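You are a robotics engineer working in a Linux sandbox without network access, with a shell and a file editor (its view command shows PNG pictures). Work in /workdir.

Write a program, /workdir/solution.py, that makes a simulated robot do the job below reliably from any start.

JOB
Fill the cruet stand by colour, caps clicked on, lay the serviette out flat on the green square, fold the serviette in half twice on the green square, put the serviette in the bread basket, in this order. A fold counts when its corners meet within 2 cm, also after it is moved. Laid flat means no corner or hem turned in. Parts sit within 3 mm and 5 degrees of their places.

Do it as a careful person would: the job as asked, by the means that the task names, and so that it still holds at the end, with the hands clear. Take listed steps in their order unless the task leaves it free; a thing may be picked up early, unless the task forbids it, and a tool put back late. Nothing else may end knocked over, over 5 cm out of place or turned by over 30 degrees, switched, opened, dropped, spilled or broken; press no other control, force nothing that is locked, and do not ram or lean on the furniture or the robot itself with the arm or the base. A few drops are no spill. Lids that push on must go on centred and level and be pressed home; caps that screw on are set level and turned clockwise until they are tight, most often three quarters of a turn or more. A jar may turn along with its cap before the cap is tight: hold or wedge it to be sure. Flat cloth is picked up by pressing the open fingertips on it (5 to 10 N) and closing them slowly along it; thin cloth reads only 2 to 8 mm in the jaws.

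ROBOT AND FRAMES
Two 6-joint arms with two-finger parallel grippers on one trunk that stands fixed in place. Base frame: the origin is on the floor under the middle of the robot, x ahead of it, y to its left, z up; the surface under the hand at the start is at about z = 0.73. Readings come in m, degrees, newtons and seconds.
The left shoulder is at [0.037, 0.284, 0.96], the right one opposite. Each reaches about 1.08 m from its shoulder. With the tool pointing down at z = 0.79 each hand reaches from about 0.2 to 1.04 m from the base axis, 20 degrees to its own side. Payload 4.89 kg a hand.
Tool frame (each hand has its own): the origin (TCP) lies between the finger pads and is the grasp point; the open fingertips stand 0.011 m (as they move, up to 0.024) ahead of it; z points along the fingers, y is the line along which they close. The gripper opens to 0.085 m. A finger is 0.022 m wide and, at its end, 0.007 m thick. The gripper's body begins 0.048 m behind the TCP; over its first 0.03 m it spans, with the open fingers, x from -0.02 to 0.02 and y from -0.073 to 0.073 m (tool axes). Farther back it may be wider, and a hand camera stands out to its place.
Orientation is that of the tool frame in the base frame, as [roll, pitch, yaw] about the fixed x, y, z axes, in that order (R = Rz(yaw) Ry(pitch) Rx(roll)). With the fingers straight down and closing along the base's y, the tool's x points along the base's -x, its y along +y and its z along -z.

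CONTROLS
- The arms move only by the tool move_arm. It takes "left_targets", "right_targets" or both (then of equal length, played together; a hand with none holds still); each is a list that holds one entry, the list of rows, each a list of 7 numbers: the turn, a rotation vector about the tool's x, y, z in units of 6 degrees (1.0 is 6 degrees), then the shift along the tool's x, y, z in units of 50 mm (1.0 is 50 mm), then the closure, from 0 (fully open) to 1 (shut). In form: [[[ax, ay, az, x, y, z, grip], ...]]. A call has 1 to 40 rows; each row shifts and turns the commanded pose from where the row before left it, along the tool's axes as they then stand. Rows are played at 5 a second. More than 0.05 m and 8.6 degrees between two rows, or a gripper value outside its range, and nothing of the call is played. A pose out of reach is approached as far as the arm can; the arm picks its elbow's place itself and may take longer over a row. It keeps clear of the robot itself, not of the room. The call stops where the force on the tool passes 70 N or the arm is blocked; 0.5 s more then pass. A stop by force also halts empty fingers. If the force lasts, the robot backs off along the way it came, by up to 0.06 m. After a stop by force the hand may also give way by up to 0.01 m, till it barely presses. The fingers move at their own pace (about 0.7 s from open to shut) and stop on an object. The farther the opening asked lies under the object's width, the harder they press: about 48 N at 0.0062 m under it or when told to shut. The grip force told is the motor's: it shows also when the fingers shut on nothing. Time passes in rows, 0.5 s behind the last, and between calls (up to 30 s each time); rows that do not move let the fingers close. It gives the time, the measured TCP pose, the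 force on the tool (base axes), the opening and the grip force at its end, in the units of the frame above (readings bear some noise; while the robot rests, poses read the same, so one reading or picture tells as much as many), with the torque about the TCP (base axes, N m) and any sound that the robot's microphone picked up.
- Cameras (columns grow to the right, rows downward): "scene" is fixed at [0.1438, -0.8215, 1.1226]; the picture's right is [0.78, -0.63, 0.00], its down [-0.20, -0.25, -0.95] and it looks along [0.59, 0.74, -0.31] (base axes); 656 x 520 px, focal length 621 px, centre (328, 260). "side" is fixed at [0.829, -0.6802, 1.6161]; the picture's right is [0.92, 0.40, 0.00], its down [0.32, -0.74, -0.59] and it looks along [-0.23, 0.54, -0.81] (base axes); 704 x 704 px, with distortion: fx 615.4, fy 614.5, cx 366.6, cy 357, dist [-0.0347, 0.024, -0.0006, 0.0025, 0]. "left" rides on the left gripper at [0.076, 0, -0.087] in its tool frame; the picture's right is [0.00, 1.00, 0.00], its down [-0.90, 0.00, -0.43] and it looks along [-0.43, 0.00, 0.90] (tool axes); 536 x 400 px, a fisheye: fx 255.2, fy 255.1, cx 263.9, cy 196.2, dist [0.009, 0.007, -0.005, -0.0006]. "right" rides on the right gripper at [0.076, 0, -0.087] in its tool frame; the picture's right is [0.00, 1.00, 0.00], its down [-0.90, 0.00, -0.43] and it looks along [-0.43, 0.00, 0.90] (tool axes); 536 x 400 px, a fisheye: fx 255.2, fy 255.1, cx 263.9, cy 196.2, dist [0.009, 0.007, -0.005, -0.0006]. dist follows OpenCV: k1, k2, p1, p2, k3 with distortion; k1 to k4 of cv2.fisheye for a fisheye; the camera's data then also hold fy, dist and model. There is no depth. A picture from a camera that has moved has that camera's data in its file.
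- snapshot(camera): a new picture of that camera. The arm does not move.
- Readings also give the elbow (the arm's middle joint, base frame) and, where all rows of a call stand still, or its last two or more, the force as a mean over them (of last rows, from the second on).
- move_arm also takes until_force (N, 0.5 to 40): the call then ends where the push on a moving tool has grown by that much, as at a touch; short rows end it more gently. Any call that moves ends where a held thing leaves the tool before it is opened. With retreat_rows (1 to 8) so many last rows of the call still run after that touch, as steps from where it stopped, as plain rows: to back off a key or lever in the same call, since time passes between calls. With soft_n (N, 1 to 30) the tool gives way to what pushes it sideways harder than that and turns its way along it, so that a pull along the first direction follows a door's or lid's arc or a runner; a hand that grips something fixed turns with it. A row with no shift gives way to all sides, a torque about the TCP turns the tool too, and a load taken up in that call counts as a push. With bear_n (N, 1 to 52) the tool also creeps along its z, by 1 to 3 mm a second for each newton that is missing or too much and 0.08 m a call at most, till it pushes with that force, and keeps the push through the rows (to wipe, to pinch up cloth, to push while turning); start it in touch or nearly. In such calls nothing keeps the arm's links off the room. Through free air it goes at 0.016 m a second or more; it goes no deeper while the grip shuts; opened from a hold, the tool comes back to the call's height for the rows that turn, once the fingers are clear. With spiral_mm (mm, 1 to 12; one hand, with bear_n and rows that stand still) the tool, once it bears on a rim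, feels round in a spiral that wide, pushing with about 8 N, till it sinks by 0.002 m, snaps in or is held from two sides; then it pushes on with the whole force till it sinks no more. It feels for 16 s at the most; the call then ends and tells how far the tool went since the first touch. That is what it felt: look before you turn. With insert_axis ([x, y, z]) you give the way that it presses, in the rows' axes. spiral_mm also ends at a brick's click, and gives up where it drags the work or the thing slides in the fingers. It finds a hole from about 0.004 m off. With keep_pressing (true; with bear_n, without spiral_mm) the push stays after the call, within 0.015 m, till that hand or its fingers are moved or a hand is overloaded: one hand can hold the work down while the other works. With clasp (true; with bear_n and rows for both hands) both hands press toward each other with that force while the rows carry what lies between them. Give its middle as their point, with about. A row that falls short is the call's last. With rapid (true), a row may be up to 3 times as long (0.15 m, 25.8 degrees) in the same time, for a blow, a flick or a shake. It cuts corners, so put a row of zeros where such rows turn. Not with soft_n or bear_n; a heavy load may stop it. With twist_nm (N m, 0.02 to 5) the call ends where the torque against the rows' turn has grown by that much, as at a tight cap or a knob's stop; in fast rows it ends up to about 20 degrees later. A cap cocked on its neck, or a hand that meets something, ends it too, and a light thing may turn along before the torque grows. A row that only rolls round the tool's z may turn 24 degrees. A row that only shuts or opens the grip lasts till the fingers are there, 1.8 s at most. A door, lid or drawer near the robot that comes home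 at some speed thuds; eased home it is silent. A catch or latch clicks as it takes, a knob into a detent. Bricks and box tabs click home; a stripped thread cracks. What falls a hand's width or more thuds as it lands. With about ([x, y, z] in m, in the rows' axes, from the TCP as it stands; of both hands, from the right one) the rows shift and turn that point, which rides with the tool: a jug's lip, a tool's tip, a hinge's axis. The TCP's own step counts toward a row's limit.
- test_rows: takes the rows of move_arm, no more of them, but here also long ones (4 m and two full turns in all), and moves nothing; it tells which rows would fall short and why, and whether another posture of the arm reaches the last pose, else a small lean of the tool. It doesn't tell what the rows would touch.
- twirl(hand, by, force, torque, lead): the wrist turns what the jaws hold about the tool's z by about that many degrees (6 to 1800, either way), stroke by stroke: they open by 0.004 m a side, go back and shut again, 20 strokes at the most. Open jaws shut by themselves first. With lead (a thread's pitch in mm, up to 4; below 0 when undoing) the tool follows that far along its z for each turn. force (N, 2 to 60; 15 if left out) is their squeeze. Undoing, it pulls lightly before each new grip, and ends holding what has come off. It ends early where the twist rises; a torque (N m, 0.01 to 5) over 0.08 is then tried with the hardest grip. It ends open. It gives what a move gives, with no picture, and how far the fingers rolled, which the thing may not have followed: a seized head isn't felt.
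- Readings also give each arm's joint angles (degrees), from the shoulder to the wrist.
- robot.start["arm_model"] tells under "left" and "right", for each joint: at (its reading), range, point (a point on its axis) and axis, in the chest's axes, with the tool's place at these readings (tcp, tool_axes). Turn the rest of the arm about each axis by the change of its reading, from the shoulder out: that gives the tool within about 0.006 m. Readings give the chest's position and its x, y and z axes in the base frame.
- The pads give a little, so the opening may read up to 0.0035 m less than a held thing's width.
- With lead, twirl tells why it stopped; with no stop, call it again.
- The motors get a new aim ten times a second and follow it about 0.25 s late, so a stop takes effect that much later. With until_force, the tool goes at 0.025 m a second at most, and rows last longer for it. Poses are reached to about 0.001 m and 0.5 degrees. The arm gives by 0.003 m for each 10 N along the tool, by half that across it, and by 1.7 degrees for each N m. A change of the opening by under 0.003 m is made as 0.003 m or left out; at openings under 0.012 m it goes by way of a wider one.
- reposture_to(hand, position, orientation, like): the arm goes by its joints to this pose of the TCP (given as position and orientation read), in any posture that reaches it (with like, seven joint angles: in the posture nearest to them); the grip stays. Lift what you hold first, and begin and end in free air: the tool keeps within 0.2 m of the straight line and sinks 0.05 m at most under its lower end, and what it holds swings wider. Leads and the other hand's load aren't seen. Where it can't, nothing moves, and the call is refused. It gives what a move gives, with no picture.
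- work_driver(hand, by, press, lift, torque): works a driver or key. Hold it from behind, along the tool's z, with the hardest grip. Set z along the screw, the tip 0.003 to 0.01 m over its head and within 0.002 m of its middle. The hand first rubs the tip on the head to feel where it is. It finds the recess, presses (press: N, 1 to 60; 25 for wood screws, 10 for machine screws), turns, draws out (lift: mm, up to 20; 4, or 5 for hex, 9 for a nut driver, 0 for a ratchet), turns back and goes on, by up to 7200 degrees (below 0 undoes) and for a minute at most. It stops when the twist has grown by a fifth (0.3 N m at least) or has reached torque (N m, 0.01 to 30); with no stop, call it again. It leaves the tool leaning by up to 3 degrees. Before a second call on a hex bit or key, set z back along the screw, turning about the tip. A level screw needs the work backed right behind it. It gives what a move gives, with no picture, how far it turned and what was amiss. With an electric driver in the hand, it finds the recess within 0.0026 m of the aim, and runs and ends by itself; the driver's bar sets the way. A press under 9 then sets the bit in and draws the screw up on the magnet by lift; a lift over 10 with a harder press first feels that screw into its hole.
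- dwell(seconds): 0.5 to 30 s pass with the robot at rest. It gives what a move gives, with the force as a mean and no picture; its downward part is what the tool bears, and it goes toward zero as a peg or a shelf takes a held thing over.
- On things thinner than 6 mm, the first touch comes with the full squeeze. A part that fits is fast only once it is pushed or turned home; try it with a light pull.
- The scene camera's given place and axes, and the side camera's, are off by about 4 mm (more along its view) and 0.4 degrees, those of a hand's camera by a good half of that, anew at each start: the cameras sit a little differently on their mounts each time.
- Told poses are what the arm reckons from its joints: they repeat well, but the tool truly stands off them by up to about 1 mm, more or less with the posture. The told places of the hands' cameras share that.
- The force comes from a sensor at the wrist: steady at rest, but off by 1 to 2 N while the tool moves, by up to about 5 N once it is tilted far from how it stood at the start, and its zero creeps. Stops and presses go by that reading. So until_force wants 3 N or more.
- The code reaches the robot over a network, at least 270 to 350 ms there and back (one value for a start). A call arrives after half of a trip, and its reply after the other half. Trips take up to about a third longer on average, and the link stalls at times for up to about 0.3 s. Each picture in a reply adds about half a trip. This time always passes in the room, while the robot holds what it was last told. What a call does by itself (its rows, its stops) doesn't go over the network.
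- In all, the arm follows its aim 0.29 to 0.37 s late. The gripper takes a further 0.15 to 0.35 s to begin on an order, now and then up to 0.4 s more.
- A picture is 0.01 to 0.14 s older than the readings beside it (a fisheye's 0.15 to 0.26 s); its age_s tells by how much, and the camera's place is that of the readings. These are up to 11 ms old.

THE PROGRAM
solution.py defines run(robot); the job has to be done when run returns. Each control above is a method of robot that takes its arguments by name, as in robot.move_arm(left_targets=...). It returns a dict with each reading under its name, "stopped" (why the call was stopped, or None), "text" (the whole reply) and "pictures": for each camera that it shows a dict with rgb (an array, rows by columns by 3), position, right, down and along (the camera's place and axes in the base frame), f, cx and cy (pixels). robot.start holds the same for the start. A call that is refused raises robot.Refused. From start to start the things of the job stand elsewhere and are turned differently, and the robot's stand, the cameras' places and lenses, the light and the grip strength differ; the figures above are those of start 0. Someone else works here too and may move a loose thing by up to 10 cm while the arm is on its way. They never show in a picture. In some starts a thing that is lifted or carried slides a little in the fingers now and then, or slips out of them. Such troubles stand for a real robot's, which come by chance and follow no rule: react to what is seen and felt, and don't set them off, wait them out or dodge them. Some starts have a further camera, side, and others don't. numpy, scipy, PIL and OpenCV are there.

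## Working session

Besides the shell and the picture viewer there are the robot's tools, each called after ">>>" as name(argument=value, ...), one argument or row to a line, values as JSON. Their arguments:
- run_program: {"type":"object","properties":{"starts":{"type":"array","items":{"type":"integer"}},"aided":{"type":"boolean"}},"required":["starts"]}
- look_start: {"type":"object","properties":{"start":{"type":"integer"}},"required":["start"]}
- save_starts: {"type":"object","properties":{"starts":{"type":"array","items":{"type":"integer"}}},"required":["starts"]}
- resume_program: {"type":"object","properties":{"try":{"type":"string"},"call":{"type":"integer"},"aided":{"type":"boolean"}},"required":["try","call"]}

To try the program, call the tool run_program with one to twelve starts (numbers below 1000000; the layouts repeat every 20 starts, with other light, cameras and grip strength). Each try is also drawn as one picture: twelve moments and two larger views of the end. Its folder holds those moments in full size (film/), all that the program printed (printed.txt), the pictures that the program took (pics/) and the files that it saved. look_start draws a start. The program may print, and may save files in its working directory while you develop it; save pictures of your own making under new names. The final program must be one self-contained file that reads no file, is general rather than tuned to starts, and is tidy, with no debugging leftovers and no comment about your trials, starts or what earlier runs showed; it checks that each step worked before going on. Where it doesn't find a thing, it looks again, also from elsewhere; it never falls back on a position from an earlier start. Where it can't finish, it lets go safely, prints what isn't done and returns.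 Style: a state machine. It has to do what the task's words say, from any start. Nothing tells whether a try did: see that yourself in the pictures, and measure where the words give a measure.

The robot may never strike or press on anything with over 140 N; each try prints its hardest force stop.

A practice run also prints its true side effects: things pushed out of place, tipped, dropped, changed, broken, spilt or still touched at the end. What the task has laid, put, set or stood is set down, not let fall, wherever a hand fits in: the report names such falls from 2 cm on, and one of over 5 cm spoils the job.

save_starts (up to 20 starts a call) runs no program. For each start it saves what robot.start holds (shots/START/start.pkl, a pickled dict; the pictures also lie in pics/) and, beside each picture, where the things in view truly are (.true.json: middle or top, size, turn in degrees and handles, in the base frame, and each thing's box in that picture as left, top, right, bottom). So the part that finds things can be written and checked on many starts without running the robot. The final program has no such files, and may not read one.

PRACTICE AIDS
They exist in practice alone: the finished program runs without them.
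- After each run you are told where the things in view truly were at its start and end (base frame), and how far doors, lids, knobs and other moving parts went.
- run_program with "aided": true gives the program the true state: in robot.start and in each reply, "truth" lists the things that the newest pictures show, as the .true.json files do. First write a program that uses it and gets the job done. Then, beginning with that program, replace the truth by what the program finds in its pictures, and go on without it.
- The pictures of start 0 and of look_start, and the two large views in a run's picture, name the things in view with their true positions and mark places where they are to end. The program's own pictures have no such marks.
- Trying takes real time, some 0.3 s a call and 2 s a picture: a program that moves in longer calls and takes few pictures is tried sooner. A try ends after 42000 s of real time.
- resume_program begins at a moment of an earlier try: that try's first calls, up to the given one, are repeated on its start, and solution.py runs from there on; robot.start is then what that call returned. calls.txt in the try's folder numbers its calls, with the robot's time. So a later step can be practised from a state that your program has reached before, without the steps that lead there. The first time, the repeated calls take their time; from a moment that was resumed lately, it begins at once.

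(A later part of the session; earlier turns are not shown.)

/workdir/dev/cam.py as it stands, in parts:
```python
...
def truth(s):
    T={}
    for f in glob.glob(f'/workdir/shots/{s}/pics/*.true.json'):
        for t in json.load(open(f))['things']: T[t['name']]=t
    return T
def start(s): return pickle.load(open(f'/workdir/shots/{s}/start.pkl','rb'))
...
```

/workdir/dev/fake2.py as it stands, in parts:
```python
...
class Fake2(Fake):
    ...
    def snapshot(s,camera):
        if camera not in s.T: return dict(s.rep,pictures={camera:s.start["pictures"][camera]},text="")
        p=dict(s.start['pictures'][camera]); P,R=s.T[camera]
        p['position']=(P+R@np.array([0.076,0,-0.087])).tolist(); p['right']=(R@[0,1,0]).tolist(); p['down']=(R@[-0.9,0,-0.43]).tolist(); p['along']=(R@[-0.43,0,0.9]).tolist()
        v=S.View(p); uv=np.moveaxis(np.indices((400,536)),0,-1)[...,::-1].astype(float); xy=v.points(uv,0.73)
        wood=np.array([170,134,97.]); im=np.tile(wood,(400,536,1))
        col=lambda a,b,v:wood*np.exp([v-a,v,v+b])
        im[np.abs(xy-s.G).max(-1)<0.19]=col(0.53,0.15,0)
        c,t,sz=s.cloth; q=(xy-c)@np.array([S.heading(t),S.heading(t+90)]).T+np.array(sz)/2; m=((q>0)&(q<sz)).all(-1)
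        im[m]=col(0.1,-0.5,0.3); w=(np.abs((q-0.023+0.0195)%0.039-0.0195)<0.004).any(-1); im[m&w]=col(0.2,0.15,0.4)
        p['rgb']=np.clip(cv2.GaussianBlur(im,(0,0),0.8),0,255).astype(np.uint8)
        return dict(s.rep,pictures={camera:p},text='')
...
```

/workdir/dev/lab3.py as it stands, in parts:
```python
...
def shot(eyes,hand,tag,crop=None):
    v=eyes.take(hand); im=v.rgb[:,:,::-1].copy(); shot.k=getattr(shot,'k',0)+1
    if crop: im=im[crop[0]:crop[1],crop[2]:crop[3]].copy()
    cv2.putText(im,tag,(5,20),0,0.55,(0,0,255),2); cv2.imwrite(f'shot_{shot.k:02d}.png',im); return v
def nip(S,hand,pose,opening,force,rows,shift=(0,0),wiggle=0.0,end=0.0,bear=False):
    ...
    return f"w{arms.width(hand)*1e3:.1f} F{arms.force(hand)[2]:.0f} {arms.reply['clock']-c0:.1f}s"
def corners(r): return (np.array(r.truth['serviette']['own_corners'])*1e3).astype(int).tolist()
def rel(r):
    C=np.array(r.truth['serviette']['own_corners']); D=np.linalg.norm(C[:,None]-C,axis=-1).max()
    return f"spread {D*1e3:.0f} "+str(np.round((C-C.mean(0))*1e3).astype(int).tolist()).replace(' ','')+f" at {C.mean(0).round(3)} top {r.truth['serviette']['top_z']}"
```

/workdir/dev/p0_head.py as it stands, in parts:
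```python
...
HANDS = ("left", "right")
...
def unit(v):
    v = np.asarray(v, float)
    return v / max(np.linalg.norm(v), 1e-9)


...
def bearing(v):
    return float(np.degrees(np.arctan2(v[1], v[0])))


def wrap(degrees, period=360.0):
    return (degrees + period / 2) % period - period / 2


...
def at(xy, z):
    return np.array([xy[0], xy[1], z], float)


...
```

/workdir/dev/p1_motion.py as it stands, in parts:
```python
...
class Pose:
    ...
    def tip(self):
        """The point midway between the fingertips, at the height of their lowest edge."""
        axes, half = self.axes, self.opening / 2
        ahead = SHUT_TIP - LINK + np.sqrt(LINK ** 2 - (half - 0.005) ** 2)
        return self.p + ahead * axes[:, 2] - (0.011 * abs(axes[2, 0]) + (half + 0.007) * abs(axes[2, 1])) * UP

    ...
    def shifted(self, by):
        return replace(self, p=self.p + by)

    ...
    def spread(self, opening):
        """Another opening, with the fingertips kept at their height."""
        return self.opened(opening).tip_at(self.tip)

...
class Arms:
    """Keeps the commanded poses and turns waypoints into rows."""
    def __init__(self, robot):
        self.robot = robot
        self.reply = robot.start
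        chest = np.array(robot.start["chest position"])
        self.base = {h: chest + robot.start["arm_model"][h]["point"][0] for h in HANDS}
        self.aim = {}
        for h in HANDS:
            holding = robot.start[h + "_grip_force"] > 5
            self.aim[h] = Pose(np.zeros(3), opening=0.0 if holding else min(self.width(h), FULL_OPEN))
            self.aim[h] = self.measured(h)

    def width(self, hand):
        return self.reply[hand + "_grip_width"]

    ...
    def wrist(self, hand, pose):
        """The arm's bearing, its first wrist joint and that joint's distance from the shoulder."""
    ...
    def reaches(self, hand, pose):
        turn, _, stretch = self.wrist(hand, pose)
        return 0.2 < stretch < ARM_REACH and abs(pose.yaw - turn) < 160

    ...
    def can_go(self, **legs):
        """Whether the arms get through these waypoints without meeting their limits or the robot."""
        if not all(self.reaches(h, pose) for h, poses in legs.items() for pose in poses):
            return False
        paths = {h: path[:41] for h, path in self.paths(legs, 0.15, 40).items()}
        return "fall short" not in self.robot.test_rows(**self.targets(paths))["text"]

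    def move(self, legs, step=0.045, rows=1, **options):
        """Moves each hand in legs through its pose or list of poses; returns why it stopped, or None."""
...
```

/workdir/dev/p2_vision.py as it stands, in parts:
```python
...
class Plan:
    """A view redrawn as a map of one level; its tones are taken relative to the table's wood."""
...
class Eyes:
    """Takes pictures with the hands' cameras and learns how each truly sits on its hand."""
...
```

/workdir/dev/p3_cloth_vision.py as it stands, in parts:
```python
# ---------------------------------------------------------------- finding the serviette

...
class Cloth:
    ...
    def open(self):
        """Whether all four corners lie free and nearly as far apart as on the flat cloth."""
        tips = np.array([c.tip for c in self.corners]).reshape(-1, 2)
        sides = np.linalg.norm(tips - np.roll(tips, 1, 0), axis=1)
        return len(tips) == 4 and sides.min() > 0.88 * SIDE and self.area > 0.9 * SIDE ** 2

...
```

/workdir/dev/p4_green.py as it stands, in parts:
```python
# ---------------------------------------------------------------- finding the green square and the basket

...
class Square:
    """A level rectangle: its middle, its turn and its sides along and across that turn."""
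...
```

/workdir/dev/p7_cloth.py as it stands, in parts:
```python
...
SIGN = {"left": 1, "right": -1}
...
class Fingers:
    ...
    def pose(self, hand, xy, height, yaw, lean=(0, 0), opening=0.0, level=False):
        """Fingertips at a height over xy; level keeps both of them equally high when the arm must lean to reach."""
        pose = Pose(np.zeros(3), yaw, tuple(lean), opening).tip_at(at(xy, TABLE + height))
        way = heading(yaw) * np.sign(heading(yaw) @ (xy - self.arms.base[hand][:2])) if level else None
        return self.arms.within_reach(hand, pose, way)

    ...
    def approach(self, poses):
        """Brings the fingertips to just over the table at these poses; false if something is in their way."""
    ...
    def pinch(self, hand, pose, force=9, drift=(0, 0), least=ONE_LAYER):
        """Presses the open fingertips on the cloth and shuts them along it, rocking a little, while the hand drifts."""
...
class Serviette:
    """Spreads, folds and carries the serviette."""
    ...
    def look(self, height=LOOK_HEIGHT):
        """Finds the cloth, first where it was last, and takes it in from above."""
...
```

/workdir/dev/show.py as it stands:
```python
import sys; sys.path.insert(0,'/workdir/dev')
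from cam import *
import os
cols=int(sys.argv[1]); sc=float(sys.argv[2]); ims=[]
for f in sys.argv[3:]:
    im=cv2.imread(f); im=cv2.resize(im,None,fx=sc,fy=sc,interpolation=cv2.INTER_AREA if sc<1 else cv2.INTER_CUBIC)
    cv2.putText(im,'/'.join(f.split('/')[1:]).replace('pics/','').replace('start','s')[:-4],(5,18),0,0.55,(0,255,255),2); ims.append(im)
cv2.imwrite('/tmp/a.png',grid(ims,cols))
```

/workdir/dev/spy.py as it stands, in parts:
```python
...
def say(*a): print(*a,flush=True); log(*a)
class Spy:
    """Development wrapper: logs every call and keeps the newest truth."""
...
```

```bash
cd /workdir; cat dev/lab3.py; cat > dev/lab5.py <<'E'


def corners(r): return str((np.array(r.truth['serviette']['own_corners'])*1e3-[0,0,730]).round().astype(int).tolist()).replace(' ','')+f" top {r.truth['serviette']['top_z']}"
def true_corners(r): return np.array(r.truth['serviette']['own_corners'])
def shot(r,cam,tag,centre=None,half=0.1,scale=4):
    p=r.snapshot(camera=cam)['pictures'][cam]; im=np.ascontiguousarray(p['rgb'][:,:,::-1]); shot.k=getattr(shot,'k',0)+1
    if cam in HANDS: im=cv2.resize(im[90:370,110:420],None,fx=1.5,fy=1.5,interpolation=cv2.INTER_CUBIC)
    else:
        d=np.asarray(centre)-p['position']; u=p['f']*(d@p['right'])/(d@p['along'])+p['cx']; v=p['f']*(d@p['down'])/(d@p['along'])+p['cy']
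        im=cv2.resize(cv2.getRectSubPix(im,(155,140),(float(u),float(v))),None,fx=3,fy=3,interpolation=cv2.INTER_CUBIC)
    cv2.putText(im,f'{cam} {tag}',(5,25),0,0.8,(0,0,255),2); cv2.imwrite(f'shot_{shot.k:02d}.png',im)
def setup(robot):
    r=Spy(robot); arms=Arms(r); eyes=Eyes(arms); S=Serviette(arms,eyes)
    g=r.truth.get('green square')
    if g: S.green=Square(g['top'][:2],0,(0.38,0.38)); S.table_edge=-0.226
    return r,arms,eyes,S
def ph(r,arms,t): say(t,corners(r),[arms.width(h) for h in HANDS])
def flip(r,arms,S,kinds,way=-1,beta=40,low=0.008,k=0.97,over=0.0,pics=True):
    F=S.fingers; C=true_corners(r)[:,:2]; c=C.mean(0); o=np.argsort(C[:,0]*way); go=np.array([way,0.0])
    src=dict(zip(HANDS,sorted(o[:2],key=lambda i:-C[i,1]))); dst=dict(zip(HANDS,sorted(o[2:],key=lambda i:-C[i,1])))
    grips,drifts,legs,ends={},{},{},{}
    for h in HANDS:
        kind,D,w=kinds[h]; tip=C[src[h]]; side=np.array([0,-SIGN[h]]); inward=unit(go+side); in2=unit(-go+side)
        if kind=='X': m=tip+D*inward; n0,n1=-inward,in2; spot=m-w/2*inward; drift=w/2*inward; y0=wrap(bearing(n0)+90,180)
        if kind=='P': m=tip+D*go+0.012*side; n0=n1=-go; spot=m-w/2*go; drift=w/2*go; y0=-90*SIGN[h]
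        if kind=='D': m=spot=tip+D*inward; n0,n1=-inward,in2; drift=np.zeros(2); y0=wrap(bearing(n0),180)
        if kind=='T': m=tip+D*side+0.008*go; n0=n1=-go; spot=m-w/2*side; drift=w/2*side; y0=0
        y1=y0+wrap(bearing(n1)-bearing(n0)); off=m-tip; end=C[dst[h]]+over*go+off*[-1,1]; R=abs(end[0]-m[0])/2
        grips[h]=F.pose(h,spot,0,y0,opening=w,level=True); drifts[h]=drift
        P=lambda s,z:F.pose(h,m+s*(end-m),z,y0+s*(y1-y0),n1*beta*min(s*1.2,1))
        legs[h]=[P(0.03,0.02),P(0.5,k*R),P(0.97,low+0.012),P(1,low)]; ends[h]=(C[dst[h]]+over*go)
    say('can',arms.can_go(**{h:[grips[h]]+legs[h] for h in HANDS}),{h:(src[h],(ends[h]*1e3).round().tolist()) for h in HANDS})
    F.approach(grips)
    for h in HANDS:
        try: F.pinch(h,grips[h],8,drifts[h],0)
        except Slipped: say('pinch stopped')
    ph(r,arms,'pinched')
    if pics: [shot(r,h,'pinched') for h in HANDS]
    say(arms.move({h:legs[h][:2] for h in HANDS},0.022)); ph(r,arms,'apex')
    say(arms.move({h:legs[h][2:] for h in HANDS},0.022)); ph(r,arms,'down')
    if pics: [shot(r,h,'down') for h in HANDS]
    arms.move({h:arms.aim[h].spread(0.022) for h in HANDS}); ph(r,arms,'open')
    arms.move({h:[arms.aim[h].shifted(at(0.015*go,0.008)),arms.aim[h].shifted(at(0.035*go,0.04))] for h in HANDS},0.015); ph(r,arms,'left')
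    if pics: [shot(r,h,'left') for h in HANDS]
E
cat > dev/mk5.sh <<'E'
#!/bin/bash
cd /workdir; cat dev/p0_head.py dev/p1_motion.py dev/p2_vision.py dev/p3_cloth_vision.py dev/p4_green.py dev/p7_cloth.py dev/spy.py dev/lab5.py "$@" > solution.py
E
chmod +x dev/mk5.sh
cat > dev/e11.py <<'E'
def run(robot):
    r,arms,eyes,S=setup(robot); ph(r,arms,'start')
    flip(r,arms,S,{'left':('X',0.030,0.033),'right':('D',0.028,0.034)})
E
dev/mk5.sh dev/e11.py; cat dev/fake.py; python3 - <<'E'
import sys; sys.path.insert(0,'/workdir/dev'); sys.path.insert(0,'/workdir')
import os; os.makedirs('/tmp/w',exist_ok=True); os.chdir('/tmp/w')
from fake2 import *
f=Fake2(8)
for t in f.start['truth']:
    if t['name']=='serviette': t['own_corners']=[[0.448, 0.453, 0.731], [0.449, 0.163, 0.731], [0.742, 0.16, 0.731], [0.741, 0.452, 0.731]]
S.run(f)
E
```

```text
def setup(robot):
    r=Spy(robot); arms=Arms(r); eyes=Eyes(arms); S=DevServiette(arms,eyes)
    t=r.truth.get('green square')
    if t: S.green=Square(t['top'][:2],0,(0.38,0.38))
    return r,arms,eyes,S
def shot(eyes,hand,tag,crop=None):
    v=eyes.take(hand); im=v.rgb[:,:,::-1].copy(); shot.k=getattr(shot,'k',0)+1
    if crop: im=im[crop[0]:crop[1],crop[2]:crop[3]].copy()
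    cv2.putText(im,tag,(5,20),0,0.55,(0,0,255),2); cv2.imwrite(f'shot_{shot.k:02d}.png',im); return v
def nip(S,hand,pose,opening,force,rows,shift=(0,0),wiggle=0.0,end=0.0,bear=False):
    arms=S.arms; pose=pose.spread(opening)
    arms.move({hand:arms.over(hand,pose.raised(0.03))+[pose.raised(0.03)]}); arms.move({hand:pose.raised(0.005)},0.015)
    arms.move({hand:arms.aim[hand]},rows=4,bear_n=force); aim=arms.aim[hand]; c0=arms.reply['clock']
    steps=[replace(aim.spread(opening+(end-opening)*k/rows).shifted(at(np.array(shift)*k/rows,0)),yaw=aim.yaw+wiggle*(k%2)) for k in range(1,rows+1)]
    arms.move({hand:steps+steps[-1:]},**({'bear_n':force} if bear else {}))
    return f"w{arms.width(hand)*1e3:.1f} F{arms.force(hand)[2]:.0f} {arms.reply['clock']-c0:.1f}s"
def corners(r): return (np.array(r.truth['serviette']['own_corners'])*1e3).astype(int).tolist()
def rel(r):
    C=np.array(r.truth['serviette']['own_corners']); D=np.linalg.norm(C[:,None]-C,axis=-1).max()
    return f"spread {D*1e3:.0f} "+str(np.round((C-C.mean(0))*1e3).astype(int).tolist()).replace(' ','')+f" at {C.mean(0).round(3)} top {r.truth['serviette']['top_z']}"
"""Kinematic stand-in for catching coding errors before a real try."""
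import sys; sys.path.insert(0,'/workdir/dev'); sys.path.insert(0,'/workdir')
from cam import *
from scipy.spatial.transform import Rotation as Rot
class Fake:
    class Refused(Exception): pass
    def __init__(s,k):
        s.start=start(k); s.start['truth']=list(truth(k).values()); s.rep=dict(s.start); s.k=k
        s.T={h:(np.array(s.start[h+'_position']),Rot.from_euler('xyz',s.start[h+'_orientation'],degrees=True).as_matrix()) for h in('left','right')}
    def move_arm(s,**k):
        s.rep=dict(s.rep,stopped=None,text='')
        for h in('left','right'):
            if h+'_targets' in k:
                rows=k[h+'_targets'][0]; assert 1<=len(rows)<=40; p,R=s.T[h]
                for r in rows:
                    assert np.linalg.norm(r[:3])*6<=8.6*(3 if k.get("rapid") else 1) and np.linalg.norm(r[3:6])<=(3 if k.get("rapid") else 1) and 0<=r[6]<=1,r
                    p=p+R@np.array(r[3:6])*0.05; R=R@Rot.from_rotvec(np.array(r[:3])*6,degrees=True).as_matrix()
                s.T[h]=(p,R); s.rep[h+'_position']=p.round(4).tolist(); s.rep[h+'_orientation']=Rot.from_matrix(R).as_euler('xyz',degrees=True).tolist(); s.rep[h+'_grip_width']=max(0.085*(1-r[6]),0.0016)
        return s.rep
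    def snapshot(s,camera): return dict(s.rep,pictures={camera:s.start['pictures'][camera]},text='')
    def test_rows(s,**k): return dict(s.rep,text='')
start [[448,453,1],[449,163,1],[742,160,1],[741,452,1]] top 0.783 [0.0853, 0.0853]
can False {'left': (np.int64(3), [448.0, 453.0]), 'right': (np.int64(2), [449.0, 163.0])}
pinched [[448,453,1],[449,163,1],[742,160,1],[741,452,1]] top 0.783 [0.0016, 0.0016]
None
apex [[448,453,1],[449,163,1],[742,160,1],[741,452,1]] top 0.783 [0.0016, 0.0016]
None
down [[448,453,1],[449,163,1],[742,160,1],[741,452,1]] top 0.783 [0.0016, 0.0016]
open [[448,453,1],[449,163,1],[742,160,1],[741,452,1]] top 0.783 [0.022, 0.022]
left [[448,453,1],[449,163,1],[742,160,1],[741,452,1]] top 0.783 [0.022, 0.022]
```

```bash
cd /workdir; cat > /tmp/t.py <<'E'
import sys; sys.path.insert(0,'/workdir/dev'); sys.path.insert(0,'/workdir')
import os; os.makedirs('/tmp/w',exist_ok=True); os.chdir('/tmp/w')
from fake2 import *
f=Fake2(8)
for t in f.start['truth']:
    if t['name']=='serviette': t['own_corners']=[[0.448, 0.453, 0.731], [0.449, 0.163, 0.731], [0.742, 0.16, 0.731], [0.741, 0.452, 0.731]]
cg=S.Arms.can_go
def can(s,**legs):
    for h,ps in legs.items():
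        for p in ps: print(h,p.tip.round(3),round(p.yaw),np.round(p.lean),s.reaches(h,p),round(s.wrist(h,p)[0]),round(s.wrist(h,p)[2],3))
    return cg(s,**legs)
S.Arms.can_go=can
S.run(f)
E
python3 /tmp/t.py | head -12
```

```text
start [[448,453,1],[449,163,1],[742,160,1],[741,452,1]] top 0.783 [0.0853, 0.0853]
left [0.731 0.442 0.73 ] -45 [0. 0.] True 13 0.559
left [0.712 0.431 0.75 ] -48 [ 1. -1.] True 13 0.537
left [0.594 0.431 0.852] -90 [ 17. -17.] True 28 0.37
left [0.477 0.432 0.75 ] -132 [ 28. -28.] False 49 0.195
left [0.469 0.432 0.738] -135 [ 28. -28.] False 50 0.188
right [0.722 0.18  0.73 ] -45 [0. 0.] True 34 0.784
right [0.715 0.18  0.75 ] -42 [1. 1.] True 34 0.773
right [0.596 0.181 0.853] 0 [17. 17.] True 38 0.601
right [0.476 0.183 0.75 ] 42 [28. 28.] True 45 0.477
right [0.469 0.183 0.738] 45 [28. 28.] True 45 0.475
can False {'left': (np.int64(3), [448.0, 453.0]), 'right': (np.int64(2), [449.0, 163.0])}Traceback (most recent call last):
  File "/tmp/t.py", line 13, in <module>
    S.run(f)
    ~~~~~^^^
  File "/workdir/solution.py", line 1147, in run
    flip(r,arms,S,{'left':('X',0.030,0.033),'right':('D',0.028,0.034)})
    ~~~~^^^^^^^^^^^^^^^^^^^^^^^^^^^^^^^^^^^^^^^^^^^^^^^^^^^^^^^^^^^^^^^
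  File "/workdir/solution.py", line 1137, in flip
    ph(r,arms,'pinched')
    ~~^^^^^^^^^^^^^^^^^^
  File "/workdir/solution.py", line 1117, in ph
    def ph(r,arms,t): say(t,corners(r),[arms.width(h) for h in HANDS])
                      ~~~^^^^^^^^^^^^^^^^^^^^^^^^^^^^^^^^^^^^^^^^^^^^^
  File "/workdir/solution.py", line 1083, in say
    def say(*a): print(*a,flush=True); log(*a)
                 ~~~~~^^^^^^^^^^^^^^^
BrokenPipeError: [Errno 32] Broken pipe
Exception ignored on flushing sys.stdout:
BrokenPipeError: [Errno 32] Broken pipe
```

```bash
cd /workdir; sed -i "s/('D',0.028,0.034)})/('D',0.028,0.034)},beta=35)/" dev/e11.py; dev/mk5.sh dev/e11.py
```

```text
(no output)
```

>>> resume_program(
  try="017_start28",
  call=36,
  aided=true,
)

```text
start 28: the program ran to its end; ended at 111 s after 16 calls; force stops 0; side effects: none; picture: runs/018_start28/film.png
truly, at the start (base frame, m): cruet stand middle [0.601, -0.344, 0.742], turned -89.0 degrees; oil cruet middle [0.52, -0.473, 0.78], turned -5.0 degrees; vinegar cruet middle [0.448, -0.131, 0.78], turned -106.0 degrees; salt cruet middle [0.507, -0.303, 0.757], turned -130.0 degrees; pepper cruet middle [0.511, -0.383, 0.757], turned -70.0 degrees; oil cap middle [0.446, -0.274, 0.739], turned -153.0 degrees; vinegar cap middle [0.456, -0.394, 0.739], turned 27.0 degrees; salt cap middle [0.45, -0.468, 0.739], turned 65.0 degrees; pepper cap middle [0.462, -0.213, 0.739], turned 8.0 degrees; serviette middle [0.583, -0.019, 0.747], its own corners [[0.57, 0.045, 0.731], [0.509, -0.019, 0.731], [0.59, -0.156, 0.731], [0.668, 0.002, 0.731]], 30% lying open; green square top [0.6, 0.3, 0.73], turned -90.0 degrees; basket top [0.753, -0.37, 0.734], turned -90.0 degrees; bread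 basket middle [0.753, -0.37, 0.75], turned -90.0 degrees; teal t-shirt middle [0.982, 0.022, 0.752], its own corners (two of the hem, then the upper outer ends) [[1.024, 0.002, 0.731], [0.989, 0.036, 0.752], [1.066, -0.045, 0.733], [1.014, 0.096, 0.731]], the middle of its top edge [0.882, -0.056, 0.734], 24% lying open
truly, at the end (base frame, m): cruet stand middle [0.601, -0.344, 0.742], turned -89.0 degrees; oil cruet middle [0.52, -0.473, 0.78], turned -5.0 degrees; vinegar cruet middle [0.448, -0.131, 0.78], turned -106.0 degrees; salt cruet middle [0.507, -0.303, 0.757], turned -130.0 degrees; pepper cruet middle [0.511, -0.383, 0.757], turned -70.0 degrees; oil cap middle [0.446, -0.274, 0.739], turned -153.0 degrees; vinegar cap middle [0.456, -0.394, 0.739], turned 27.0 degrees; salt cap middle [0.45, -0.468, 0.739], turned 65.0 degrees; pepper cap middle [0.462, -0.213, 0.739], turned 8.0 degrees; serviette middle [0.507, 0.3, 0.734], its own corners [[0.462, 0.453, 0.731], [0.455, 0.16, 0.731], [0.489, 0.158, 0.733], [0.497, 0.433, 0.733]], 41% lying open; green square top [0.6, 0.3, 0.73], turned -90.0 degrees; basket top [0.753, -0.37, 0.734], turned -90.0 degrees
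start [[448,453,1],[449,163,1],[742,160,1],[741,452,1]] top 0.736 [0.0853, 0.0399]
can False {'left': (np.int64(3), [448.0, 453.0]), 'right': (np.int64(2), [449.0, 163.0])}
pinched [[452,455,1],[457,161,1],[743,160,8],[722,431,1]] top 0.743 [0.0017, 0.0021]
None
apex [[459,454,1],[457,161,1],[619,179,141],[595,428,127]] top 0.871 [0.0017, 0.0021]
out of reach
down [[463,453,1],[456,159,1],[489,196,49],[480,429,27]] top 0.779 [0.0017, 0.0021]
open [[462,453,1],[455,160,1],[488,163,5],[497,433,3]] top 0.752 [0.0216, 0.0221]
left [[462,453,1],[455,160,1],[489,158,3],[497,433,3]] top 0.751 [0.0216, 0.0221]
```

```bash
cd /workdir; cat runs/018_start28/log.txt | cut -c1-250; python3 dev/show.py 3 1.0 runs/018_start28/shot_0*.png
```

```text
start [[448,453,1],[449,163,1],[742,160,1],[741,452,1]] top 0.736 [0.0853, 0.0399]
can False {'left': (np.int64(3), [448.0, 453.0]), 'right': (np.int64(2), [449.0, 163.0])}
#1 t18 c86.9 mv   L[0.7314, 0.4426, 0.7823] F[-0.1, 0.1, 1.0] w0.0332 R[0.7246, 0.1789, 0.7832] F[0.2, 0.6, 0.0] w0.034
#2 t26 c88.2 mv   L[0.7306, 0.4431, 0.7569] F[0.4, 0.2, 0.4] w0.0332 R[0.7226, 0.1793, 0.7572] F[0.2, 0.6, 0.4] w0.034
#3 t40 c90.0 mv {'bear_n': 8}  L[0.7311, 0.4433, 0.7538] F[-2.0, 0.6, 8.8] w0.0336
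#4 t76 c93.8 mv   L[0.7211, 0.4317, 0.7547] F[1.1, 1.2, 7.5] w0.0017
#5 t91 c95.5 mv {'bear_n': 8}  R[0.7225, 0.1795, 0.7532] F[-0.8, -0.3, 8.9] w0.0344
#6 t122 c98.7 mv   R[0.7229, 0.1799, 0.7543] F[-0.1, 0.8, 8.9] w0.0021
pinched [[452,455,1],[457,161,1],[743,160,8],[722,431,1]] top 0.743 [0.0017, 0.0021]
#7 t126 c98.7 snapshot {'camera': 'left'} 
#8 t132 c98.7 snapshot {'camera': 'right'} 
#9 t171 c102.7 mv   L[0.5882, 0.4354, 0.879] F[0.1, -2.2, 0.6] w0.0017 R[0.5883, 0.1763, 0.8793] F[1.1, 3.3, -1.1] w0.0021
None
apex [[459,454,1],[457,161,1],[619,179,141],[595,428,127]] top 0.871 [0.0017, 0.0021]
#10 t207 c105.3 mv   L[0.4705, 0.44, 0.7755] F[0.6, -3.3, 0.6] w0.0017 R[0.466, 0.1749, 0.7762] F[1.1, 4.2, -0.6] w0.0021 left hand out of reach, approached as far as the arm can: row 8 (row 8: joint 6 at its end (1 is at the shoulder); short by 0.00
out of reach
down [[463,453,1],[456,159,1],[489,196,49],[480,429,27]] top 0.779 [0.0017, 0.0021]
#11 t213 c105.3 snapshot {'camera': 'left'} 
#12 t220 c105.3 snapshot {'camera': 'right'} 
#13 t247 c108.4 mv   L[0.4712, 0.4413, 0.7816] F[0.8, 1.3, 0.5] w0.0216 R[0.4665, 0.1742, 0.7747] F[0.8, -0.1, -0.8] w0.0221
open [[462,453,1],[455,160,1],[488,163,5],[497,433,3]] top 0.752 [0.0216, 0.0221]
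#14 t259 c109.7 mv   L[0.4652, 0.4397, 0.7853] F[0.7, 1.4, 0.6] w0.0216 R[0.452, 0.1745, 0.7827] F[1.0, -0.6, -1.2] w0.0221 left hand out of reach, approached as far as the arm can: row 2 (row 2: joint 6 at its end (1 is at the shoulder); short by 0.
left [[462,453,1],[455,160,1],[489,158,3],[497,433,3]] top 0.751 [0.0216, 0.0221]
#15 t262 c109.7 snapshot {'camera': 'left'} 
#16 t264 c109.7 snapshot {'camera': 'right'} 
```

View /tmp/a.png

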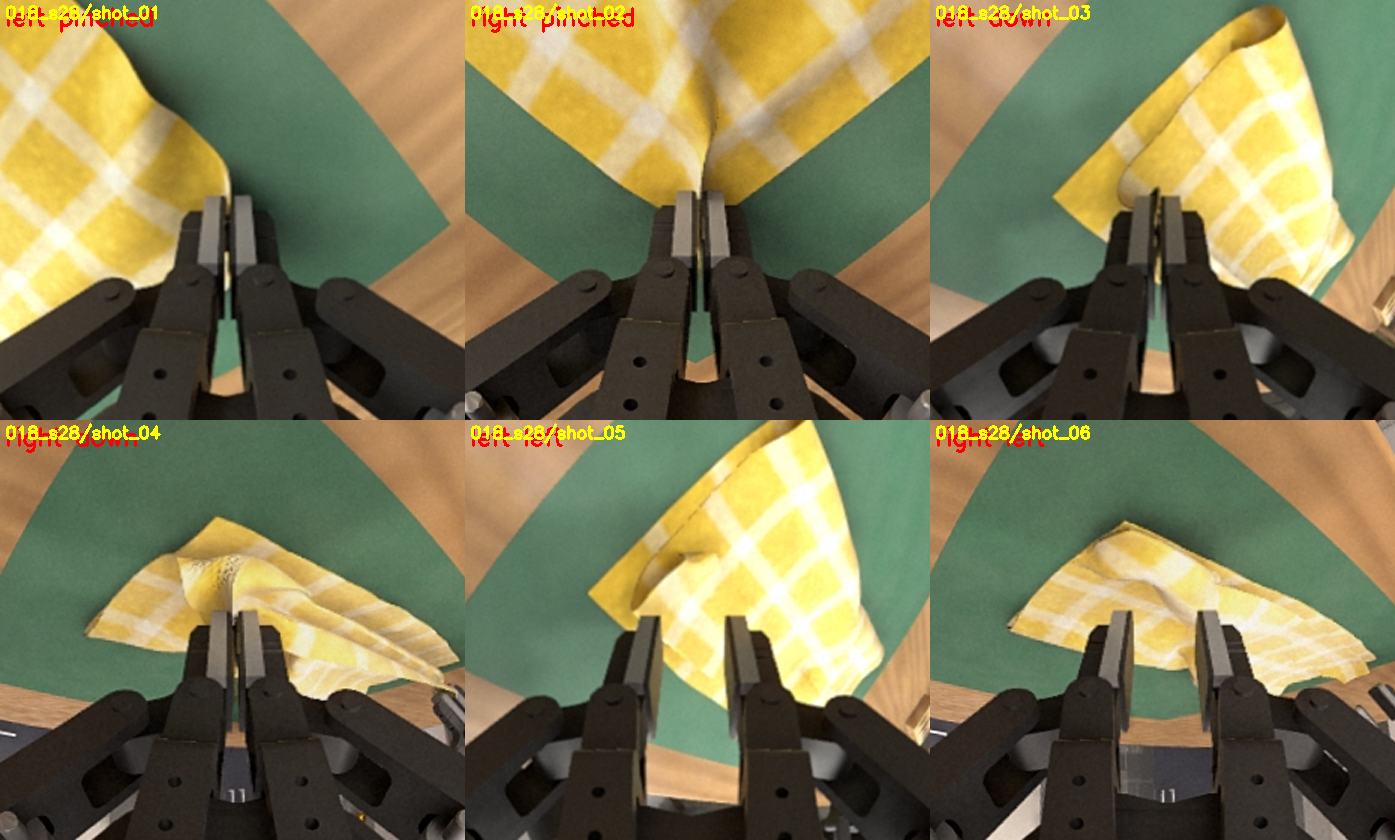

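```bash
cd /workdir; ls runs/018_start28/film; python3 dev/show.py 2 1.0 runs/018_start28/pics/*1[56]*.png
```

```text
00_0s.png
01_5s.png
02_23s.png
03_29s.png
04_45s.png
05_51s.png
06_68s.png
07_74s.png
08_87s.png
09_94s.png
10_105s.png
11_111s.png[ WARN:0@0.006] global loadsave.cpp:275 findDecoder imread_('runs/018_start28/pics/*1[56]*.png'): can't open/read file: check file path/integrity
Traceback (most recent call last):
  File "/workdir/dev/show.py", line 6, in <module>
    im=cv2.imread(f); im=cv2.resize(im,None,fx=sc,fy=sc,interpolation=cv2.INTER_AREA if sc<1 else cv2.INTER_CUBIC)
                         ~~~~~~~~~~^^^^^^^^^^^^^^^^^^^^^^^^^^^^^^^^^^^^^^^^^^^^^^^^^^^^^^^^^^^^^^^^^^^^^^^^^^^^^^^
cv2.error: OpenCV(4.12.0) /io/opencv/modules/imgproc/src/resize.cpp:4208: error: (-215:Assertion failed) !ssize.empty() in function 'resize'
```

View /workdir/runs/018_start28/film.png

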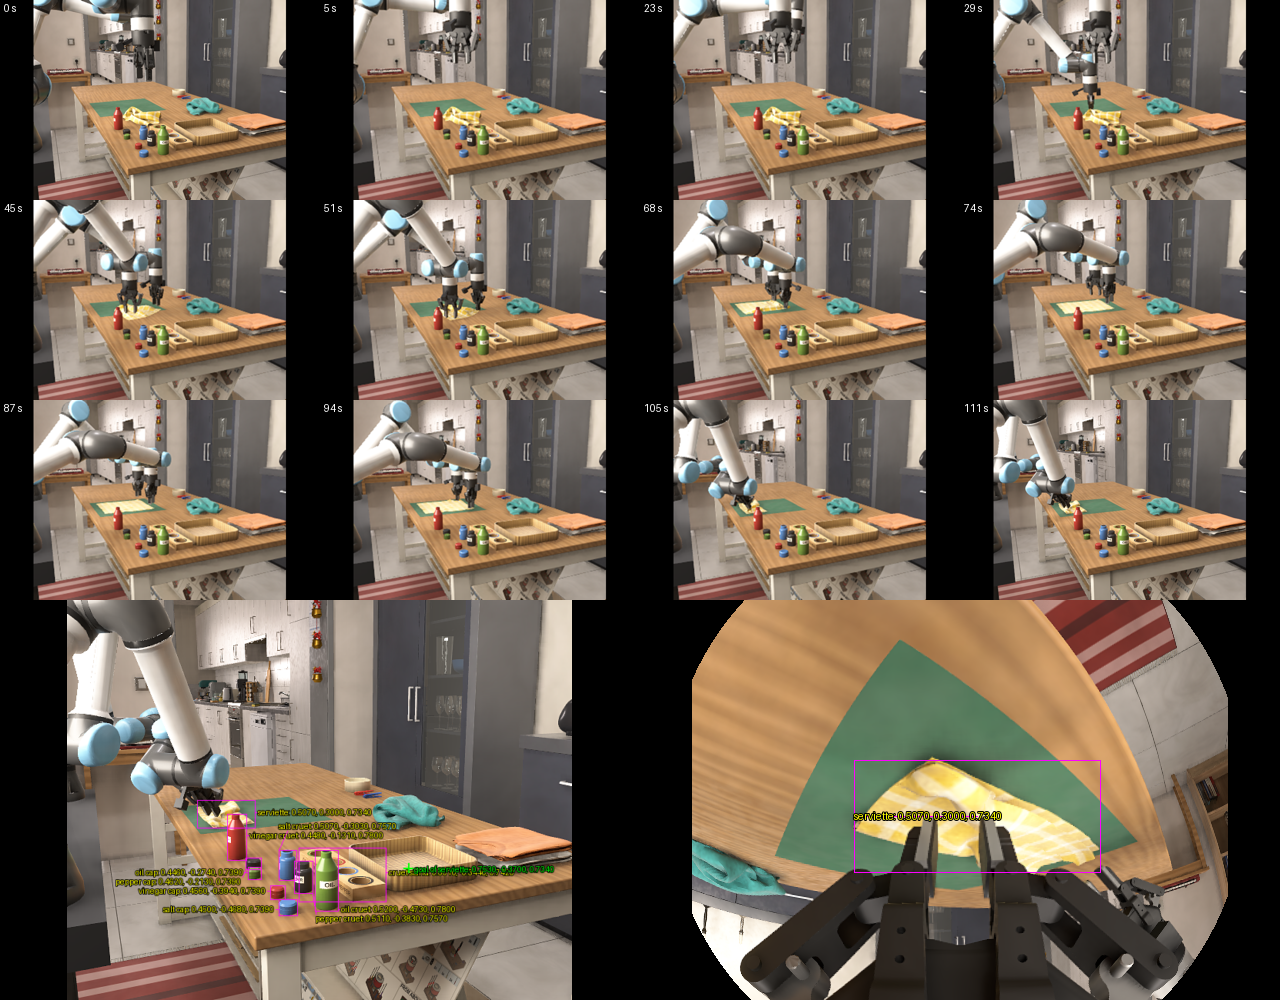

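```bash
cd /workdir; python3 - <<'E'
s=open('dev/lab5.py').read()
s=s.replace("def flip(r,arms,S,kinds,way=-1,beta=40,low=0.008,k=0.97,over=0.0,pics=True):","def flip(r,arms,S,kinds,way=-1,beta=40,low=0.01,high=0.07,over=0.0,slack=0.003,pics=True):")
s=s.replace("end=C[dst[h]]+over*go+off*[-1,1]; R=abs(end[0]-m[0])/2","end=C[dst[h]]+over*go+off*[-1,1]+slack*side; R=abs(end[0]-m[0])")
s=s.replace("legs[h]=[P(0.03,0.02),P(0.5,k*R),P(0.97,low+0.012),P(1,low)]","legs[h]=[P(0.03,0.02),P(high/R,high),P(1-(high-low)*0.8/R,high),P(1,low)]")
s=s.replace("legs[h][:2] for h in HANDS},0.022)); ph(r,arms,'apex')","legs[h][:3] for h in HANDS},0.022)); ph(r,arms,'apex')").replace("legs[h][2:]","legs[h][3:]")
s+='''
def top(r,eyes,S,tag='top'):
    c=true_corners(r)[:,:2].mean(0); v=eyes.look('left',c+[0.03,0],0.33); pl=Plan(v,c+[0.04,0],0.21,cell=0.0009); im=np.clip(pl.rgb,0,255).astype(np.uint8)[::-1,::-1,::-1].copy(); shot.k=getattr(shot,'k',0)+1
    cv2.putText(im,tag,(5,25),0,0.8,(0,0,255),2); cv2.imwrite(f'shot_{shot.k:02d}.png',im)
'''
s=s.replace("    if pics: [shot(r,h,'pinched') for h in HANDS]\n","")
open('dev/lab5.py','w').write(s)
E
cat > dev/e11.py <<'E'
def run(robot):
    r,arms,eyes,S=setup(robot); ph(r,arms,'start')
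    flip(r,arms,S,{'left':('D',0.028,0.034),'right':('T',0.042,0.034)},beta=35,over=0.02)
    top(r,eyes,S); ph(r,arms,'end')
E
dev/mk5.sh dev/e11.py; python3 /tmp/t.py | head -30 | cut -c1-100
```

```text
start [[448,453,1],[449,163,1],[742,160,1],[741,452,1]] top 0.783 [0.0853, 0.0853]
left [0.721 0.432 0.73 ] 45 [0. 0.] True 13 0.549
left [0.713 0.432 0.75 ] 42 [ 1. -1.] True 13 0.538
left [0.651 0.432 0.8  ] 22 [ 8. -8.] True 19 0.452
left [0.496 0.431 0.8  ] -29 [ 24. -24.] True 42 0.231
left [0.448 0.43  0.74 ] -45 [ 25. -25.] False 49 0.173
right [0.734 0.185 0.73 ] 0 [0. 0.] True 33 0.797
right [0.725 0.202 0.75 ] 0 [1. 0.] True 35 0.798
right [0.664 0.203 0.8  ] 0 [10.  0.] True 39 0.733
right [0.485 0.207 0.8  ] 0 [35.  0.] True 55 0.578
right [0.437 0.208 0.74 ] 0 [35.  0.] True 59 0.56
can False {'left': (np.int64(3), [428.0, 453.0]), 'right': (np.int64(2), [429.0, 163.0])}
pinched [[448,453,1],[449,163,1],[742,160,1],[741,452,1]] top 0.783 [0.0016, 0.0016]
None
apex [[448,453,1],[449,163,1],[742,160,1],[741,452,1]] top 0.783 [0.0016, 0.0016]
None
down [[448,453,1],[449,163,1],[742,160,1],[741,452,1]] top 0.783 [0.0016, 0.0016]
open [[448,453,1],[449,163,1],[742,160,1],[741,452,1]] top 0.783 [0.022, 0.022]
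left [[448,453,1],[449,163,1],[742,160,1],[741,452,1]] top 0.783 [0.022, 0.022]
end [[448,453,1],[449,163,1],[742,160,1],[741,452,1]] top 0.783 [0.085, 0.04]
```

>>> resume_program(
  try="017_start28",
  call=36,
  aided=true,
)

```text
start 28: the program ran to its end; ended at 118 s after 17 calls; force stops 0; side effects: none; picture: runs/019_start28/film.png
truly, at the start (base frame, m): cruet stand middle [0.601, -0.344, 0.742], turned -89.0 degrees; oil cruet middle [0.52, -0.473, 0.78], turned -5.0 degrees; vinegar cruet middle [0.448, -0.131, 0.78], turned -106.0 degrees; salt cruet middle [0.507, -0.303, 0.757], turned -130.0 degrees; pepper cruet middle [0.511, -0.383, 0.757], turned -70.0 degrees; oil cap middle [0.446, -0.274, 0.739], turned -153.0 degrees; vinegar cap middle [0.456, -0.394, 0.739], turned 27.0 degrees; salt cap middle [0.45, -0.468, 0.739], turned 65.0 degrees; pepper cap middle [0.462, -0.213, 0.739], turned 8.0 degrees; serviette middle [0.583, -0.019, 0.747], its own corners [[0.57, 0.045, 0.731], [0.509, -0.019, 0.731], [0.59, -0.156, 0.731], [0.668, 0.002, 0.731]], 30% lying open; green square top [0.6, 0.3, 0.73], turned -90.0 degrees; basket top [0.753, -0.37, 0.734], turned -90.0 degrees; bread basket middle [0.753, -0.37, 0.75], turned -90.0 degrees; teal t-shirt middle [0.982, 0.022, 0.752], its own corners (two of the hem, then the upper outer ends) [[1.024, 0.002, 0.731], [0.989, 0.036, 0.752], [1.066, -0.045, 0.733], [1.014, 0.096, 0.731]], the middle of its top edge [0.882, -0.056, 0.734], 24% lying open
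truly, at the end (base frame, m): cruet stand middle [0.601, -0.344, 0.742], turned -89.0 degrees; oil cruet middle [0.52, -0.473, 0.78], turned -5.0 degrees; vinegar cruet middle [0.448, -0.131, 0.78], turned -106.0 degrees; salt cruet middle [0.507, -0.303, 0.757], turned -130.0 degrees; pepper cruet middle [0.511, -0.383, 0.757], turned -70.0 degrees; oil cap middle [0.446, -0.274, 0.739], turned -153.0 degrees; vinegar cap middle [0.456, -0.394, 0.739], turned 27.0 degrees; salt cap middle [0.45, -0.468, 0.739], turned 65.0 degrees; pepper cap middle [0.462, -0.213, 0.739], turned 8.0 degrees; serviette middle [0.497, 0.32, 0.733], its own corners [[0.46, 0.461, 0.731], [0.46, 0.168, 0.731], [0.443, 0.19, 0.749], [0.463, 0.447, 0.76]], 49% lying open; green square top [0.6, 0.3, 0.73], turned -90.0 degrees; basket top [0.753, -0.37, 0.734], turned -90.0 degrees; bread basket middle [0.753, -0.37, 0.75], turned -90.0 degrees
start [[448,453,1],[449,163,1],[742,160,1],[741,452,1]] top 0.736 [0.0853, 0.0399]
can False {'left': (np.int64(3), [428.0, 453.0]), 'right': (np.int64(2), [429.0, 163.0])}
pinched [[463,463,1],[463,167,1],[748,200,1],[742,456,1]] top 0.743 [0.0008, 0.0023]
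None
apex [[460,461,1],[461,168,1],[496,207,83],[515,410,65]] top 0.813 [0.0004, 0.0021]
None
down [[459,461,1],[460,168,1],[450,207,23],[468,414,10]] top 0.753 [0.0, 0.0021]
open [[460,461,1],[460,168,1],[449,194,16],[470,416,11]] top 0.751 [0.0221, 0.0221]
left [[460,461,1],[460,168,1],[443,190,19],[463,447,30]] top 0.76 [0.0221, 0.0221]
end [[460,461,1],[460,168,1],[443,190,19],[463,447,30]] top 0.76 [0.0853, 0.0403]
```

```bash
cd /workdir; cat runs/019_start28/log.txt | cut -c1-200; python3 dev/show.py 3 1.0 runs/019_start28/shot_0*.png
```

```text
start [[448,453,1],[449,163,1],[742,160,1],[741,452,1]] top 0.736 [0.0853, 0.0399]
can False {'left': (np.int64(3), [428.0, 453.0]), 'right': (np.int64(2), [429.0, 163.0])}
#1 t17 c87.1 mv   L[0.7203, 0.4327, 0.782] F[0.1, 0.0, 0.5] w0.0344 R[0.7364, 0.1844, 0.7836] F[0.5, 0.6, -0.2] w0.034
#2 t23 c88.4 mv   L[0.7216, 0.4326, 0.7575] F[-0.1, 0.1, 0.2] w0.0344 R[0.7338, 0.1846, 0.7567] F[0.0, 0.8, -0.1] w0.034
#3 t38 c90.2 mv {'bear_n': 8}  L[0.722, 0.4326, 0.7539] F[-2.2, 0.0, 9.6] w0.0349
#4 t73 c93.3 mv   L[0.7218, 0.4326, 0.7549] F[0.1, -0.8, 8.8] w0.0008
#5 t95 c95.0 mv {'bear_n': 8}  R[0.7341, 0.1864, 0.7527] F[-1.6, 0.2, 8.9] w0.0349
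#6 t141 c98.2 mv   R[0.7349, 0.2017, 0.7542] F[1.0, -1.7, 8.3] w0.0023
pinched [[463,463,1],[463,167,1],[748,200,1],[742,456,1]] top 0.743 [0.0008, 0.0023]
#7 t203 c102.2 mv   L[0.4857, 0.4389, 0.8276] F[0.7, 1.2, 0.9] w0.0004 R[0.471, 0.2083, 0.8249] F[0.6, 0.0, -0.6] w0.0021
None
apex [[460,461,1],[461,168,1],[496,207,83],[515,410,65]] top 0.813 [0.0004, 0.0021]
#8 t227 c104.0 mv   L[0.4383, 0.441, 0.7657] F[0.8, 1.2, 1.3] w0.0 R[0.4246, 0.208, 0.7655] F[0.4, 0.5, 0.0] w0.0021
None
down [[459,461,1],[460,168,1],[450,207,23],[468,414,10]] top 0.753 [0.0, 0.0021]
#9 t232 c104.0 snapshot {'camera': 'left'} 
#10 t241 c104.0 snapshot {'camera': 'right'} 
#11 t260 c106.4 mv   L[0.4383, 0.4401, 0.7658] F[1.0, 1.3, 0.8] w0.0221 R[0.4245, 0.2079, 0.7655] F[0.4, 0.4, 0.1] w0.0221
open [[460,461,1],[460,168,1],[449,194,16],[470,416,11]] top 0.751 [0.0221, 0.0221]
#12 t277 c108.3 mv   L[0.4035, 0.4403, 0.8057] F[0.6, 0.8, 0.5] w0.0221 R[0.3895, 0.2078, 0.8052] F[0.5, -0.1, -0.3] w0.0221
left [[460,461,1],[460,168,1],[443,190,19],[463,447,30]] top 0.76 [0.0221, 0.0221]
#13 t281 c108.3 snapshot {'camera': 'left'} 
#14 t284 c108.3 snapshot {'camera': 'right'} 
#15 t302 c114.4 mv   R[0.4768, -0.3802, 1.0599] F[0.1, 0.4, -0.4] w0.0403
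#16 t315 c117.9 mv   L[0.5511, 0.3155, 0.963] F[-0.3, 0.1, -0.2] w0.0853
#17 t318 c117.9 snapshot {'camera': 'left'} 
end [[460,461,1],[460,168,1],[443,190,19],[463,447,30]] top 0.76 [0.0853, 0.0403]
```

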